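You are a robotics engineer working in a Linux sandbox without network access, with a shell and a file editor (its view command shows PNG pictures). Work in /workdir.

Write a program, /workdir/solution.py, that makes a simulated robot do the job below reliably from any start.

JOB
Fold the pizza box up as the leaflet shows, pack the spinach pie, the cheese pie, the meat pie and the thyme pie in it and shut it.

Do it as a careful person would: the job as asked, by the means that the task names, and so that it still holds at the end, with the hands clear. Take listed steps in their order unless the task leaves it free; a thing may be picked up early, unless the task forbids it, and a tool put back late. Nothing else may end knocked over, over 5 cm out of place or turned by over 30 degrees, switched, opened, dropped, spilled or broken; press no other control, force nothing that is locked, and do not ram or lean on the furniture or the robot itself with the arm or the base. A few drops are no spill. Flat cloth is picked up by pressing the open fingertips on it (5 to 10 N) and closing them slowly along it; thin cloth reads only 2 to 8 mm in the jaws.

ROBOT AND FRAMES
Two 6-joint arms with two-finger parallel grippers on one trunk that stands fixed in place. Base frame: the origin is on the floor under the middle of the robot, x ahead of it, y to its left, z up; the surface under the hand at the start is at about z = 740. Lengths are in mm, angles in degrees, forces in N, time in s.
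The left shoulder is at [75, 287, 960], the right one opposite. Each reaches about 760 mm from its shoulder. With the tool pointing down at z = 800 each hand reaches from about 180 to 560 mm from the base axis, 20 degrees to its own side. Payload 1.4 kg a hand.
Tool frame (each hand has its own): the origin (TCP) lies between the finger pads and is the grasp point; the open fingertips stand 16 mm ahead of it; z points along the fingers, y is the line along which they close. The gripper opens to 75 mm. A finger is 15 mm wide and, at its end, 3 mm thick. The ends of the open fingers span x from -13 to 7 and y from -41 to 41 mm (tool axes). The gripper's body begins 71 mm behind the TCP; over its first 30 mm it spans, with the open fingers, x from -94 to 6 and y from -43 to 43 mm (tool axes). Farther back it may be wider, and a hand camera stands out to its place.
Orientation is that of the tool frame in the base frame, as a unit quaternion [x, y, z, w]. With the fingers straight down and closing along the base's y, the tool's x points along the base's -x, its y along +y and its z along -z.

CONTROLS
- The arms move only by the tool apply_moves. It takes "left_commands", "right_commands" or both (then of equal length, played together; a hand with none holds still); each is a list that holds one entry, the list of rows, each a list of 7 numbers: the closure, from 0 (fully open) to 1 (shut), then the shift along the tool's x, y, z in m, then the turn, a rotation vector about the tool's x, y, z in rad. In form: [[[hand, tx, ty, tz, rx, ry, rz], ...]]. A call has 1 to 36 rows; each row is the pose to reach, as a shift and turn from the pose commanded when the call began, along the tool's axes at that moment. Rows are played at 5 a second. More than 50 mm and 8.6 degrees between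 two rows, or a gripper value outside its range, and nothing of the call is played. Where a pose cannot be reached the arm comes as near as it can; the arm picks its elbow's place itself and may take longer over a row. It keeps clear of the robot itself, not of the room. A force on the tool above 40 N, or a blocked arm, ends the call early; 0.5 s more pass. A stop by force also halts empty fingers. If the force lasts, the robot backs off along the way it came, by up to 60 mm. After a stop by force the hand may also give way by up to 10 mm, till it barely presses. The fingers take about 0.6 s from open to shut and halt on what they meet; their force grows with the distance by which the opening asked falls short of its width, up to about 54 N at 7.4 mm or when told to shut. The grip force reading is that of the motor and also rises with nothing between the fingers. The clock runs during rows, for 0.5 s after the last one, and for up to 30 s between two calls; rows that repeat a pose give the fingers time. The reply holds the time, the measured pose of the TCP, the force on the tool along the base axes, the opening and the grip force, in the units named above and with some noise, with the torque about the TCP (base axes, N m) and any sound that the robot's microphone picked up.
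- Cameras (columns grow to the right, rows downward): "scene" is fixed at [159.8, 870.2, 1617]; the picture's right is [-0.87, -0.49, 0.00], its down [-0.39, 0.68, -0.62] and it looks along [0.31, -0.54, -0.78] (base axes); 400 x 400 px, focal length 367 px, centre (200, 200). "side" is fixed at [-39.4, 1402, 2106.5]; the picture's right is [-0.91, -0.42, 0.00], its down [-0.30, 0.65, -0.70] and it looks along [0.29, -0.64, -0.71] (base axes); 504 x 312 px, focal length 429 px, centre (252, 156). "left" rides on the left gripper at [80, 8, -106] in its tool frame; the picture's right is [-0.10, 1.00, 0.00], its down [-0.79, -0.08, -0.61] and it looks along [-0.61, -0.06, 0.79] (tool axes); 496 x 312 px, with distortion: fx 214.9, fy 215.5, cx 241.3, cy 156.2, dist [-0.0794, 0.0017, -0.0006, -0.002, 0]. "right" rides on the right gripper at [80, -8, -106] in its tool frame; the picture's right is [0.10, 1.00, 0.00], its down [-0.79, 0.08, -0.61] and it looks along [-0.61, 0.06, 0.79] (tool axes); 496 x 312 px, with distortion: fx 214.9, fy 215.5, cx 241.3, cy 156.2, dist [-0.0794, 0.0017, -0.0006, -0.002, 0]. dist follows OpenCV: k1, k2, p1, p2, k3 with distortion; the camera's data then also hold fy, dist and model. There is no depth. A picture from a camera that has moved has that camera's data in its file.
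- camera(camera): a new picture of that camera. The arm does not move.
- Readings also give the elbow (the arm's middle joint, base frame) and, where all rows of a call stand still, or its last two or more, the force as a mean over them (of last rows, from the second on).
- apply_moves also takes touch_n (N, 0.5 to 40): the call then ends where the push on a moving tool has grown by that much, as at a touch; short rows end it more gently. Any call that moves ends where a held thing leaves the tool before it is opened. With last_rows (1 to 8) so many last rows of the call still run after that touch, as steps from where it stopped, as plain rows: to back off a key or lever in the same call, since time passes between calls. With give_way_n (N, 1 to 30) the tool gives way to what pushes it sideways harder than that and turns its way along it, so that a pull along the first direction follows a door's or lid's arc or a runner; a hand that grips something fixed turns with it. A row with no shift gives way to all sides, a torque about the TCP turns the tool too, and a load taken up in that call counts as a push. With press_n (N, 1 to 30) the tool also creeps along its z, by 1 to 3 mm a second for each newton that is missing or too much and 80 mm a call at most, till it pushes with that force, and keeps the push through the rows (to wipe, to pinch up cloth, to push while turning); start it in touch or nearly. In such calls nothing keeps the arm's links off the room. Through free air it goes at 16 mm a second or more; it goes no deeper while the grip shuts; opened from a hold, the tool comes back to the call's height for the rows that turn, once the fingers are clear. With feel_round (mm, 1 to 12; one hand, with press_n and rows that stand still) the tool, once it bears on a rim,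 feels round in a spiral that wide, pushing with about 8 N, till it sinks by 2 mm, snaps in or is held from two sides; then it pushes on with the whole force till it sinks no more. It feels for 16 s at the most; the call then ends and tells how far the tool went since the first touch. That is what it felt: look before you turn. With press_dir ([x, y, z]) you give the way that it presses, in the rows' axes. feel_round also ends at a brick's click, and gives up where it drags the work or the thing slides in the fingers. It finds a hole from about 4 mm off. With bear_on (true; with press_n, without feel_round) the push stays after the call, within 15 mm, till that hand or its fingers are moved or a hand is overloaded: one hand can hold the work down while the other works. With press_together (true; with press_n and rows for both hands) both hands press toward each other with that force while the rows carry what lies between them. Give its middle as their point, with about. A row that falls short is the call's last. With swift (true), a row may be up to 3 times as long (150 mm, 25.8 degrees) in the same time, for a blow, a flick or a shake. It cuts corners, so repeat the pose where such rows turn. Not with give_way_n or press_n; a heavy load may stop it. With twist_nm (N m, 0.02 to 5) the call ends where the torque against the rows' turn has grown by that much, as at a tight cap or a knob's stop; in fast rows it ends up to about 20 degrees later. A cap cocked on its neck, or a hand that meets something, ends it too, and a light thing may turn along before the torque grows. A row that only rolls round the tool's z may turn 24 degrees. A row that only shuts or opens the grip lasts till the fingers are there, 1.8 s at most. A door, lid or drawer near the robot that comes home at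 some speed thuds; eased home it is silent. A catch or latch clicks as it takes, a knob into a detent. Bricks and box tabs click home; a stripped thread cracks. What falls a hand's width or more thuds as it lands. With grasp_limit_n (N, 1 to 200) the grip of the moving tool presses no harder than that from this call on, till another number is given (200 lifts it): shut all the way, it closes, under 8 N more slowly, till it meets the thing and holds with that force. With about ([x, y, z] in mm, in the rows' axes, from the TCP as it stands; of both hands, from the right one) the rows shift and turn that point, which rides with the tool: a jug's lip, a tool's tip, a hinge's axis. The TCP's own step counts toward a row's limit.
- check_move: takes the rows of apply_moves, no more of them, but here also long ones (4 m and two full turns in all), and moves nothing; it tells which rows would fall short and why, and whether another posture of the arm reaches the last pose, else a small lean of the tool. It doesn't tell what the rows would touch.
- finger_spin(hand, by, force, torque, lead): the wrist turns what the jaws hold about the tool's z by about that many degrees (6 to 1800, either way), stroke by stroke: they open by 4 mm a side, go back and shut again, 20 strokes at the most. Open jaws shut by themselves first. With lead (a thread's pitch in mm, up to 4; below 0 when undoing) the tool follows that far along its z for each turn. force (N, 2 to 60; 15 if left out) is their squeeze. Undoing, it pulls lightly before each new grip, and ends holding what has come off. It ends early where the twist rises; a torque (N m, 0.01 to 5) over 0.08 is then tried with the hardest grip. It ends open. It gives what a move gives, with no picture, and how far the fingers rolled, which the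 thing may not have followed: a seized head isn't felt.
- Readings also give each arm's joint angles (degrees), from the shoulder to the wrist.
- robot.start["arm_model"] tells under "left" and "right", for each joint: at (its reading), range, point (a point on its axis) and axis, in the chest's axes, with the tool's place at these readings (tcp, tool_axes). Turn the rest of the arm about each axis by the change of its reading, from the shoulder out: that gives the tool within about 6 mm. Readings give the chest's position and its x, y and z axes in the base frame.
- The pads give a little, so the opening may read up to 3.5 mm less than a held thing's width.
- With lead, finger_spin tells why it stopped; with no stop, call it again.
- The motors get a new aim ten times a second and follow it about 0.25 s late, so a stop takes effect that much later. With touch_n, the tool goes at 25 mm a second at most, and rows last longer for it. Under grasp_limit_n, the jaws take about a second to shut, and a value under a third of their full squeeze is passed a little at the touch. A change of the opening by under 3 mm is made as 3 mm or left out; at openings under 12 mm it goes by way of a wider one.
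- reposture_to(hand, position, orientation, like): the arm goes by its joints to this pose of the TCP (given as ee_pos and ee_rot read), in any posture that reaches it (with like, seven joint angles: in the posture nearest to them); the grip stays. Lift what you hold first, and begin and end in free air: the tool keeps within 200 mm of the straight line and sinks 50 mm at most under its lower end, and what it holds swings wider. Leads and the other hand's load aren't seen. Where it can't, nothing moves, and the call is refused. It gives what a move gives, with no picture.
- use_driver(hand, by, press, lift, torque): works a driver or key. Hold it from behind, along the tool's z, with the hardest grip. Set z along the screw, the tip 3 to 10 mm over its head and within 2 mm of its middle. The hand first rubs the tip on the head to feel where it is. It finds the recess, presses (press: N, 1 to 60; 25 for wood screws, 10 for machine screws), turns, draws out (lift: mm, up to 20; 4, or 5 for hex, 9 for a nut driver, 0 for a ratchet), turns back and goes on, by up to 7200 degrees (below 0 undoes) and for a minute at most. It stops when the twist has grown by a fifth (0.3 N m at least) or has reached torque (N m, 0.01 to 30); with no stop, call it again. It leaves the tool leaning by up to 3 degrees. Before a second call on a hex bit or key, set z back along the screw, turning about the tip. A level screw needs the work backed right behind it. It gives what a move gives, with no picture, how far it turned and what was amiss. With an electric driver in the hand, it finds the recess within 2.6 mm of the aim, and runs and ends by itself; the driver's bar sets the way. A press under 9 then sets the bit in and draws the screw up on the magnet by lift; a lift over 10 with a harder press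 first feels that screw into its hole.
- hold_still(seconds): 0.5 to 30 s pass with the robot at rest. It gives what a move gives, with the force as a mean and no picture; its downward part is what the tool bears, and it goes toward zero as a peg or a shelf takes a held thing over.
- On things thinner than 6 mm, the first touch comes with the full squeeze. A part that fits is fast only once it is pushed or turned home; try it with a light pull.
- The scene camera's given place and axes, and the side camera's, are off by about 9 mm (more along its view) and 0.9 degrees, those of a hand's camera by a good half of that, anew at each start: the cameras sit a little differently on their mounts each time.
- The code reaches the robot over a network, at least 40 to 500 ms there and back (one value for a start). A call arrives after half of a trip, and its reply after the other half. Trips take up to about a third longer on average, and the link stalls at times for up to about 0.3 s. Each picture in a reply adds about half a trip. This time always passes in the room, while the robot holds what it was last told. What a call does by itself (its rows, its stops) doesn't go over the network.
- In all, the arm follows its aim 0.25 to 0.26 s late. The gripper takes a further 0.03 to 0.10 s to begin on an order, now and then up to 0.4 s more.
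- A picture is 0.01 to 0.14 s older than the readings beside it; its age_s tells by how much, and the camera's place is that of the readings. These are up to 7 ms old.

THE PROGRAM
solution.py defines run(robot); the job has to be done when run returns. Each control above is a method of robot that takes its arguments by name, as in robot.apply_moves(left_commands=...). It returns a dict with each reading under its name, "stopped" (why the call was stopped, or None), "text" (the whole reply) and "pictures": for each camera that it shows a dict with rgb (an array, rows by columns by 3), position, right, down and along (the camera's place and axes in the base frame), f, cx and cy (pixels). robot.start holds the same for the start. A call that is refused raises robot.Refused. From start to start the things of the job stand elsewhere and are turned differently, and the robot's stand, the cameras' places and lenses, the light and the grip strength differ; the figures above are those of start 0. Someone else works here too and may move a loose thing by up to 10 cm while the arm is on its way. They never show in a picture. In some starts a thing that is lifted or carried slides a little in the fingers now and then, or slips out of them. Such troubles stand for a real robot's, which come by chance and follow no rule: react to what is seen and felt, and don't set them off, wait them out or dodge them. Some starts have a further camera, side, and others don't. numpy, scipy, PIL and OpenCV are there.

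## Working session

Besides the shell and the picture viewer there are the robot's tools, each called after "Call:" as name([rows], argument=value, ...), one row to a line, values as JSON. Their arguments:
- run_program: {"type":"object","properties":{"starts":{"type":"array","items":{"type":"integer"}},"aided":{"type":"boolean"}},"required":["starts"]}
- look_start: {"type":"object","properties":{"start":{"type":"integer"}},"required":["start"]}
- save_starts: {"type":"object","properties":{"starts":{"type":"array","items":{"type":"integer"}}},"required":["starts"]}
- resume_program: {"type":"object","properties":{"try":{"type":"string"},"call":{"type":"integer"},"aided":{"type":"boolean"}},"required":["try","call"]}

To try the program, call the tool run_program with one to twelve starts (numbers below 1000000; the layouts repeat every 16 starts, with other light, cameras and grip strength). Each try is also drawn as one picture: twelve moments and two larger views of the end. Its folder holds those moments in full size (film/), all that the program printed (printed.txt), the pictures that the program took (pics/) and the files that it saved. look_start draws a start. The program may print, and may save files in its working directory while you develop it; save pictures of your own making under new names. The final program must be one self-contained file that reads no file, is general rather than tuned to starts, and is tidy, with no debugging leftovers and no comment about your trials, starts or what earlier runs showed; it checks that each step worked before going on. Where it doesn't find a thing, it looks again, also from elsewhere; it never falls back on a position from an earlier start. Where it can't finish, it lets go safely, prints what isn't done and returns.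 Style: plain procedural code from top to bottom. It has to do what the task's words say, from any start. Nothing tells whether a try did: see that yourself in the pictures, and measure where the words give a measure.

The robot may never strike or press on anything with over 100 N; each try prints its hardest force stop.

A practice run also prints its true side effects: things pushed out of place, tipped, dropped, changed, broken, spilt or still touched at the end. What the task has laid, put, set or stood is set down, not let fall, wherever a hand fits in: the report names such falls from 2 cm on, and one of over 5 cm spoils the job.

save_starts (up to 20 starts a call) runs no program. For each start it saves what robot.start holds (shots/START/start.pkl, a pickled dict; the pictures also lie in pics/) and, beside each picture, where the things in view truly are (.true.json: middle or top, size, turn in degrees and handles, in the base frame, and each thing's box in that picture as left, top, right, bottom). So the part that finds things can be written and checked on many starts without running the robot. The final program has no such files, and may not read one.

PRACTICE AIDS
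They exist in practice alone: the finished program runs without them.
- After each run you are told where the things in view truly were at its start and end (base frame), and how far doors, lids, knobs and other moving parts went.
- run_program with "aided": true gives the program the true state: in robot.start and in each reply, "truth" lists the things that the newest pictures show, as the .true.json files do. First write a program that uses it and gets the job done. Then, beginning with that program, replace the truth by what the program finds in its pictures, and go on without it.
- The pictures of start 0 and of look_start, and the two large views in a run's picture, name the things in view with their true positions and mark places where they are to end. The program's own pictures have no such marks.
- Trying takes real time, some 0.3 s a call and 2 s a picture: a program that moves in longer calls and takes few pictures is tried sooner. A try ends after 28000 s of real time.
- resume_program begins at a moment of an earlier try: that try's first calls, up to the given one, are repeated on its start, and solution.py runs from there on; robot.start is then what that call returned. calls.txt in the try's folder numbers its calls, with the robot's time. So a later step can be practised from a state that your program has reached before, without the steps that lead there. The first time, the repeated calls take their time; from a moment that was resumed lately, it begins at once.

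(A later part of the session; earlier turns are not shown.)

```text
truly, parts that move: pizza box left side turns from 90 (shut) to 0 (open) degrees: 0 at the start, 0 to 138.7 on the way, 89.9 at the end; pizza box left front ear turns from 90 (shut) to 0 (open) degrees: -0 at the start, -6.2 to 145.2 on the way, 89.6 at the end; pizza box left back ear turns from 90 (shut) to 0 (open) degrees: 0 at the start, -6.4 to 145 on the way, 89.5 at the end; pizza box front wall turns from 90 (shut) to 0 (open) degrees: -0 at the start, -0.3 to 90.5 on the way, 89.5 at the end; pizza box wall top turns from 90 (shut) to 0 (open) degrees: -0 at the start, -0.3 to 98.2 on the way, 89.1 at the end; pizza box back wall turns from 90 (shut) to 0 (open) degrees: -0 at the start, -1.2 to 87.2 on the way, 87.2 at the end; pizza box inner wall turns from 90 (shut) to 0 (open) degrees: 0 at the start, 0 to 110.1 on the way, 90.2 at the end; pizza box right side turns from 90 (shut) to 0 (open) degrees: 0 at the start, 0 to 150 on the way, 89.7 at the end
0 1 2 3 4 5 6 7 8 9

start 43: the program ran to its end; ended at 1707 s after 1458 calls; force stops 0; side effects: none; picture: runs/058_start43/film.png
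truly, at the start (base frame, mm): pizza box middle [491.0, 208.0, 741.0], turned 3.0 degrees; spinach pie middle [532.0, -212.0, 754.0], turned 84.0 degrees; pizza box inside top [491.0, 210.0, 743.0], turned 3.0 degrees; cheese pie middle [462.0, -120.0, 753.0], turned -104.0 degrees; meat pie middle [551.0, -135.0, 753.0], turned 75.0 degrees; thyme pie middle [449.0, -197.0, 753.0], turned 88.0 degrees; pizza box left side middle [368.0, 201.0, 741.0], turned to 0.0 degrees (shut 90.0, open 0.0); pizza box left front ear middle [376.0, 73.0, 741.0], turned to -0.0 degrees (shut 90.0, open 0.0); pizza box left back ear middle [361.0, 328.0, 741.0], turned to 0.0 degrees (shut 90.0, open 0.0); pizza box front wall middle [499.0, 80.0, 741.0], turned to -0.0 degrees (shut 90.0, open 0.0); pizza box wall top middle [501.0, 50.0, 741.0], turned to -0.0 degrees (shut 90.0, open 0.0); pizza box inner wall middle [502.0, 21.0, 741.0], turned to 0.0 degrees (shut 90.0, open 0.0); pizza box back wall middle [484.0, 336.0, 741.0], turned to -0.0 degrees (shut 90.0, open 0.0); pizza box left lid wing middle [363.0, 456.0, 741.0], turned to 0.0 degrees (shut 90.0, open 0.0); red tin middle [460.0, -730.0, 760.0], turned -96.0 degrees; pizza box right side middle [614.0, 215.0, 741.0], turned to 0.0 degrees (shut 90.0, open 0.0)
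truly, at the end (base frame, mm): pizza box middle [388.0, 124.0, 741.0], turned 7.0 degrees; pizza box inside top [388.0, 125.0, 743.0], turned 7.0 degrees; cheese pie middle [342.0, 157.0, 752.0], turned -61.0 degrees; thyme pie middle [352.0, 83.0, 752.0], turned 110.0 degrees; pizza box back wall middle [376.0, 226.0, 768.0], turned to 87.3 degrees (shut 90.0, open 0.0); pizza box right back ear middle [443.0, 229.0, 768.0], turned to 89.4 degrees (shut 90.0, open 0.0); pizza box left back ear middle [310.0, 213.0, 768.0], turned to 89.4 degrees (shut 90.0, open 0.0); pizza box lid middle [387.0, 131.0, 803.0], turned to 87.9 degrees (shut 90.0, open 0.0); pizza box right lid wing middle [480.0, 137.0, 782.0], turned to 88.1 degrees (shut 90.0, open 0.0); pizza box left lid wing middle [296.0, 115.0, 782.0], turned to 89.2 degrees (shut 90.0, open 0.0); small baking tin middle [505.0, -167.0, 746.0], turned 80.0 degrees; pizza box right side middle [484.0, 135.0, 768.0], turned to 89.6 degrees (shut 90.0, open 0.0); pizza box left side middle [292.0, 112.0, 768.0], turned to 89.6 degrees (shut 90.0, open 0.0); pizza box lid flap middle [399.0, 34.0, 789.0], turned to 90.4 degrees (shut 90.0, open 0.0); pizza box wall top middle [400.0, 26.0, 795.0], turned to 89.4 degrees (shut 90.0, open 0.0); red tin middle [460.0, -730.0, 760.0], turned -96.0 degrees
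truly, parts that move: pizza box left side turns from 90 (shut) to 0 (open) degrees: 0 at the start, 0 to 118.3 on the way, 89.6 at the end; pizza box left front ear turns from 90 (shut) to 0 (open) degrees: -0 at the start, -0.6 to 145.3 on the way, 89.6 at the end; pizza box left back ear turns from 90 (shut) to 0 (open) degrees: 0 at the start, 0 to 144.5 on the way, 89.4 at the end; pizza box front wall turns from 90 (shut) to 0 (open) degrees: -0 at the start, -1.1 to 90.5 on the way, 89.5 at the end; pizza box wall top turns from 90 (shut) to 0 (open) degrees: -0 at the start, -0.3 to 98.4 on the way, 89.4 at the end; pizza box inner wall turns from 90 (shut) to 0 (open) degrees: 0 at the start, 0 to 108.9 on the way, 89.8 at the end; pizza box back wall turns from 90 (shut) to 0 (open) degrees: -0 at the start, -0.6 to 87.8 on the way, 87.3 at the end; pizza box left lid wing turns from 90 (shut) to 0 (open) degrees: 0 at the start, 0 to 156.5 on the way, 89.2 at the end
0 1 2 F(the far front ear does not stay in) 3 4 5 6 7 F(the lid is not shut) 8 9

start 46: the program ran to its end; ended at 1967 s after 1331 calls; force stops 0; side effects: none; picture: runs/058_start46/film.png
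truly, at the start (base frame, mm): pizza box middle [477.0, 48.0, 741.0], turned 11.0 degrees; spinach pie middle [433.0, -307.0, 754.0], turned -36.0 degrees; pizza box inside top [477.0, 49.0, 743.0], turned 11.0 degrees; cheese pie middle [547.0, -293.0, 753.0], turned 136.0 degrees; meat pie middle [489.0, -361.0, 753.0], turned -45.0 degrees; thyme pie middle [488.0, -242.0, 753.0], turned -32.0 degrees; pizza box left side middle [356.0, 25.0, 741.0], turned to 0.0 degrees (shut 90.0, open 0.0); pizza box left front ear middle [380.0, -100.0, 741.0], turned to -0.0 degrees (shut 90.0, open 0.0); pizza box left back ear middle [333.0, 151.0, 741.0], turned to 0.0 degrees (shut 90.0, open 0.0); pizza box front wall middle [501.0, -78.0, 741.0], turned to -0.0 degrees (shut 90.0, open 0.0); small baking tin middle [489.0, -302.0, 746.0], turned -40.0 degrees; pizza box wall top middle [506.0, -108.0, 741.0], turned to -0.0 degrees (shut 90.0, open 0.0); pizza box back wall middle [453.0, 174.0, 741.0], turned to -0.0 degrees (shut 90.0, open 0.0); pizza box inner wall middle [512.0, -137.0, 741.0], turned to 0.0 degrees (shut 90.0, open 0.0); pizza box left lid wing middle [319.0, 277.0, 741.0], turned to 0.0 degrees (shut 90.0, open 0.0); pizza box right side middle [598.0, 71.0, 741.0], turned to 0.0 degrees (shut 90.0, open 0.0)
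truly, at the end (base frame, mm): pizza box middle [395.0, 121.0, 741.0], turned 6.0 degrees; spinach pie middle [421.0, 162.0, 753.0], turned 57.0 degrees; pizza box inside top [395.0, 123.0, 743.0], turned 6.0 degrees; cheese pie middle [350.0, 155.0, 752.0], turned 172.0 degrees; meat pie middle [430.0, 92.0, 752.0], turned 48.0 degrees; thyme pie middle [357.0, 84.0, 752.0], turned 19.0 degrees; pizza box back wall middle [385.0, 223.0, 768.0], turned to 87.2 degrees (shut 90.0, open 0.0); small baking tin middle [489.0, -302.0, 746.0], turned -40.0 degrees; pizza box left back ear middle [318.0, 212.0, 768.0], turned to 89.4 degrees (shut 90.0, open 0.0); pizza box right back ear middle [452.0, 226.0, 768.0], turned to 89.4 degrees (shut 90.0, open 0.0); pizza box lid middle [394.0, 129.0, 803.0], turned to 87.6 degrees (shut 90.0, open 0.0); pizza box left lid wing middle [303.0, 114.0, 783.0], turned to 89.4 degrees (shut 90.0, open 0.0); pizza box right lid wing middle [487.0, 133.0, 783.0], turned to 89.6 degrees (shut 90.0, open 0.0); pizza box left side middle [299.0, 111.0, 768.0], turned to 89.6 degrees (shut 90.0, open 0.0); pizza box right side middle [491.0, 131.0, 768.0], turned to 89.7 degrees (shut 90.0, open 0.0); pizza box lid flap middle [405.0, 32.0, 790.0], turned to 90.5 degrees (shut 90.0, open 0.0)
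truly, parts that move: pizza box left side turns from 90 (shut) to 0 (open) degrees: 0 at the start, 0 to 139.2 on the way, 89.6 at the end; pizza box left front ear turns from 90 (shut) to 0 (open) degrees: -0 at the start, -6.8 to 145.6 on the way, 89.6 at the end; pizza box left back ear turns from 90 (shut) to 0 (open) degrees: 0 at the start, -6.8 to 144.8 on the way, 89.4 at the end; pizza box front wall turns from 90 (shut) to 0 (open) degrees: -0 at the start, -0.3 to 90.5 on the way, 89.5 at the end; pizza box wall top turns from 90 (shut) to 0 (open) degrees: -0 at the start, -0.3 to 98.2 on the way, 93.8 at the end; pizza box back wall turns from 90 (shut) to 0 (open) degrees: -0 at the start, -1.1 to 87.2 on the way, 87.2 at the end; pizza box inner wall turns from 90 (shut) to 0 (open) degrees: 0 at the start, 0 to 110 on the way, 85.5 at the end; pizza box left lid wing turns from 90 (shut) to 0 (open) degrees: 0 at the start, 0 to 157.6 on the way, 89.4 at the end
0 1 2 F(the far front ear does not stay in) 3 4 5 6 7 F(the lid is not shut) F(the lid is not shut) 8 9

start 47: the program ran to its end; ended at 697 s after 592 calls; force stops 0; side effects: none; picture: runs/058_start47/film.png
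truly, at the start (base frame, mm): pizza box middle [445.0, 303.0, 741.0], turned 9.0 degrees; spinach pie middle [423.0, -107.0, 754.0], turned -16.0 degrees; pizza box inside top [444.0, 304.0, 743.0], turned 9.0 degrees; cheese pie middle [525.0, -54.0, 753.0], turned 156.0 degrees; meat pie middle [495.0, -139.0, 753.0], turned -25.0 degrees; thyme pie middle [452.0, -28.0, 753.0], turned -12.0 degrees; pizza box left front ear middle [344.0, 157.0, 741.0], turned to -0.0 degrees (shut 90.0, open 0.0); pizza box left side middle [323.0, 283.0, 741.0], turned to 0.0 degrees (shut 90.0, open 0.0); pizza box front wall middle [465.0, 176.0, 741.0], turned to -0.0 degrees (shut 90.0, open 0.0); pizza box wall top middle [470.0, 147.0, 741.0], turned to -0.0 degrees (shut 90.0, open 0.0); pizza box inner wall middle [475.0, 118.0, 741.0], turned to 0.0 degrees (shut 90.0, open 0.0); pizza box left back ear middle [303.0, 409.0, 741.0], turned to 0.0 degrees (shut 90.0, open 0.0); red tin middle [510.0, -680.0, 760.0], turned -96.0 degrees; pizza box back wall middle [424.0, 429.0, 741.0], turned to -0.0 degrees (shut 90.0, open 0.0); pizza box right front ear middle [587.0, 197.0, 741.0], turned to -0.0 degrees (shut 90.0, open 0.0); pizza box right side middle [566.0, 322.0, 741.0], turned to 0.0 degrees (shut 90.0, open 0.0)
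truly, at the end (base frame, mm): pizza box middle [445.0, 303.0, 741.0], turned 9.0 degrees; spinach pie middle [423.0, -107.0, 754.0], turned -16.0 degrees; pizza box inside top [444.0, 304.0, 743.0], turned 9.0 degrees; cheese pie middle [525.0, -54.0, 753.0], turned 156.0 degrees; meat pie middle [495.0, -139.0, 753.0], turned -25.0 degrees; thyme pie middle [452.0, -28.0, 753.0], turned -12.0 degrees; pizza box left back ear middle [303.0, 409.0, 741.0], turned to 0.0 degrees (shut 90.0, open 0.0); pizza box back wall middle [424.0, 429.0, 741.0], turned to -0.0 degrees (shut 90.0, open 0.0); pizza box left side middle [323.0, 283.0, 741.0], turned to 0.0 degrees (shut 90.0, open 0.0); pizza box left lid wing middle [292.0, 536.0, 741.0], turned to 0.0 degrees (shut 90.0, open 0.0); pizza box lid middle [404.0, 551.0, 741.0], turned to 0.0 degrees (shut 90.0, open 0.0); pizza box right back ear middle [546.0, 448.0, 741.0], turned to 0.0 degrees (shut 90.0, open 0.0); pizza box right lid wing middle [515.0, 572.0, 741.0], turned to 0.0 degrees (shut 90.0, open 0.0); pizza box right side middle [566.0, 322.0, 741.0], turned to 0.0 degrees (shut 90.0, open 0.0); pizza box left front ear middle [344.0, 157.0, 741.0], turned to -0.0 degrees (shut 90.0, open 0.0); pizza box lid flap middle [385.0, 668.0, 741.0], turned to 0.0 degrees (shut 90.0, open 0.0)
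truly, parts that move: pizza box left front ear turns from 90 (shut) to 0 (open) degrees: -0 at the start, -0 to -0 on the way, -0 at the end; pizza box left side turns from 90 (shut) to 0 (open) degrees: 0 at the start, 0 to 0 on the way, 0 at the end; pizza box front wall turns from 90 (shut) to 0 (open) degrees: -0 at the start, -0 to -0 on the way, -0 at the end; pizza box wall top turns from 90 (shut) to 0 (open) degrees: -0 at the start, -0 to -0 on the way, -0 at the end; pizza box inner wall turns from 90 (shut) to 0 (open) degrees: 0 at the start, 0 to 0 on the way, 0 at the end; pizza box left back ear turns from 90 (shut) to 0 (open) degrees: 0 at the start, 0 to 0 on the way, 0 at the end; pizza box back wall turns from 90 (shut) to 0 (open) degrees: -0 at the start, -0 to -0 on the way, -0 at the end; pizza box right front ear turns from 90 (shut) to 0 (open) degrees: -0 at the start, -0 to -0 on the way, -0 at the end
0 F(the tray does not slide to its place) F(the tray does not slide to its place) F(the tray does not slide to its place) F(the tray does not slide to its place) 9
```

```bash
cd /workdir; ls; ls runs | tail -15; wc -l src/*
```

```text
bak
boxm.py
core.py
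core_old.py
d.sh
dry.py
e1.py
e10.py
e11.py
e12.py
e13.py
e14.py
e15.py
e16.py
e17.py
e18.py
e19.py
e2.py
e20.py
e21.py
e22.py
e23.py
e24.py
e25.py
e3.py
e4.py
e5.py
e6.py
e7.py
e8.py
e9.py
ea.py
ecommon.py
ed.py
empty.py
final.py
final.sh
h0.py
h1.py
kin.py
lib0.py
m.py
m1.py
mk.sh
mv.py
pics
res5.pkl
runs
shots
solution.py
src
start0
t.py
t_edge.py
t_jump.py
t_mer.py
t_ov.py
t_p0.py
t_p1.py
t_p2.py
t_p3.py
t_p4.py
t_p5.py
t_p6.py
t_p7.py
t_p8.py
t_reach.py
t_roll.py
t_scan.py
t_scan2.py
v
055_start31
056_start20
057_start20
058_start32
058_start33
058_start34
058_start35
058_start36
058_start37
058_start38
058_start40
058_start42
058_start43
058_start46
058_start47
    55 src/00_head.py
    74 src/10_arm.py
    98 src/20_box.py
   385 src/30_see.py
   270 src/40_move.py
   793 src/50_steps.py
   298 src/60_pies.py
   147 src/70_job.py
    26 src/75_run.py
    96 src/80_dev.py
  2242 total
```

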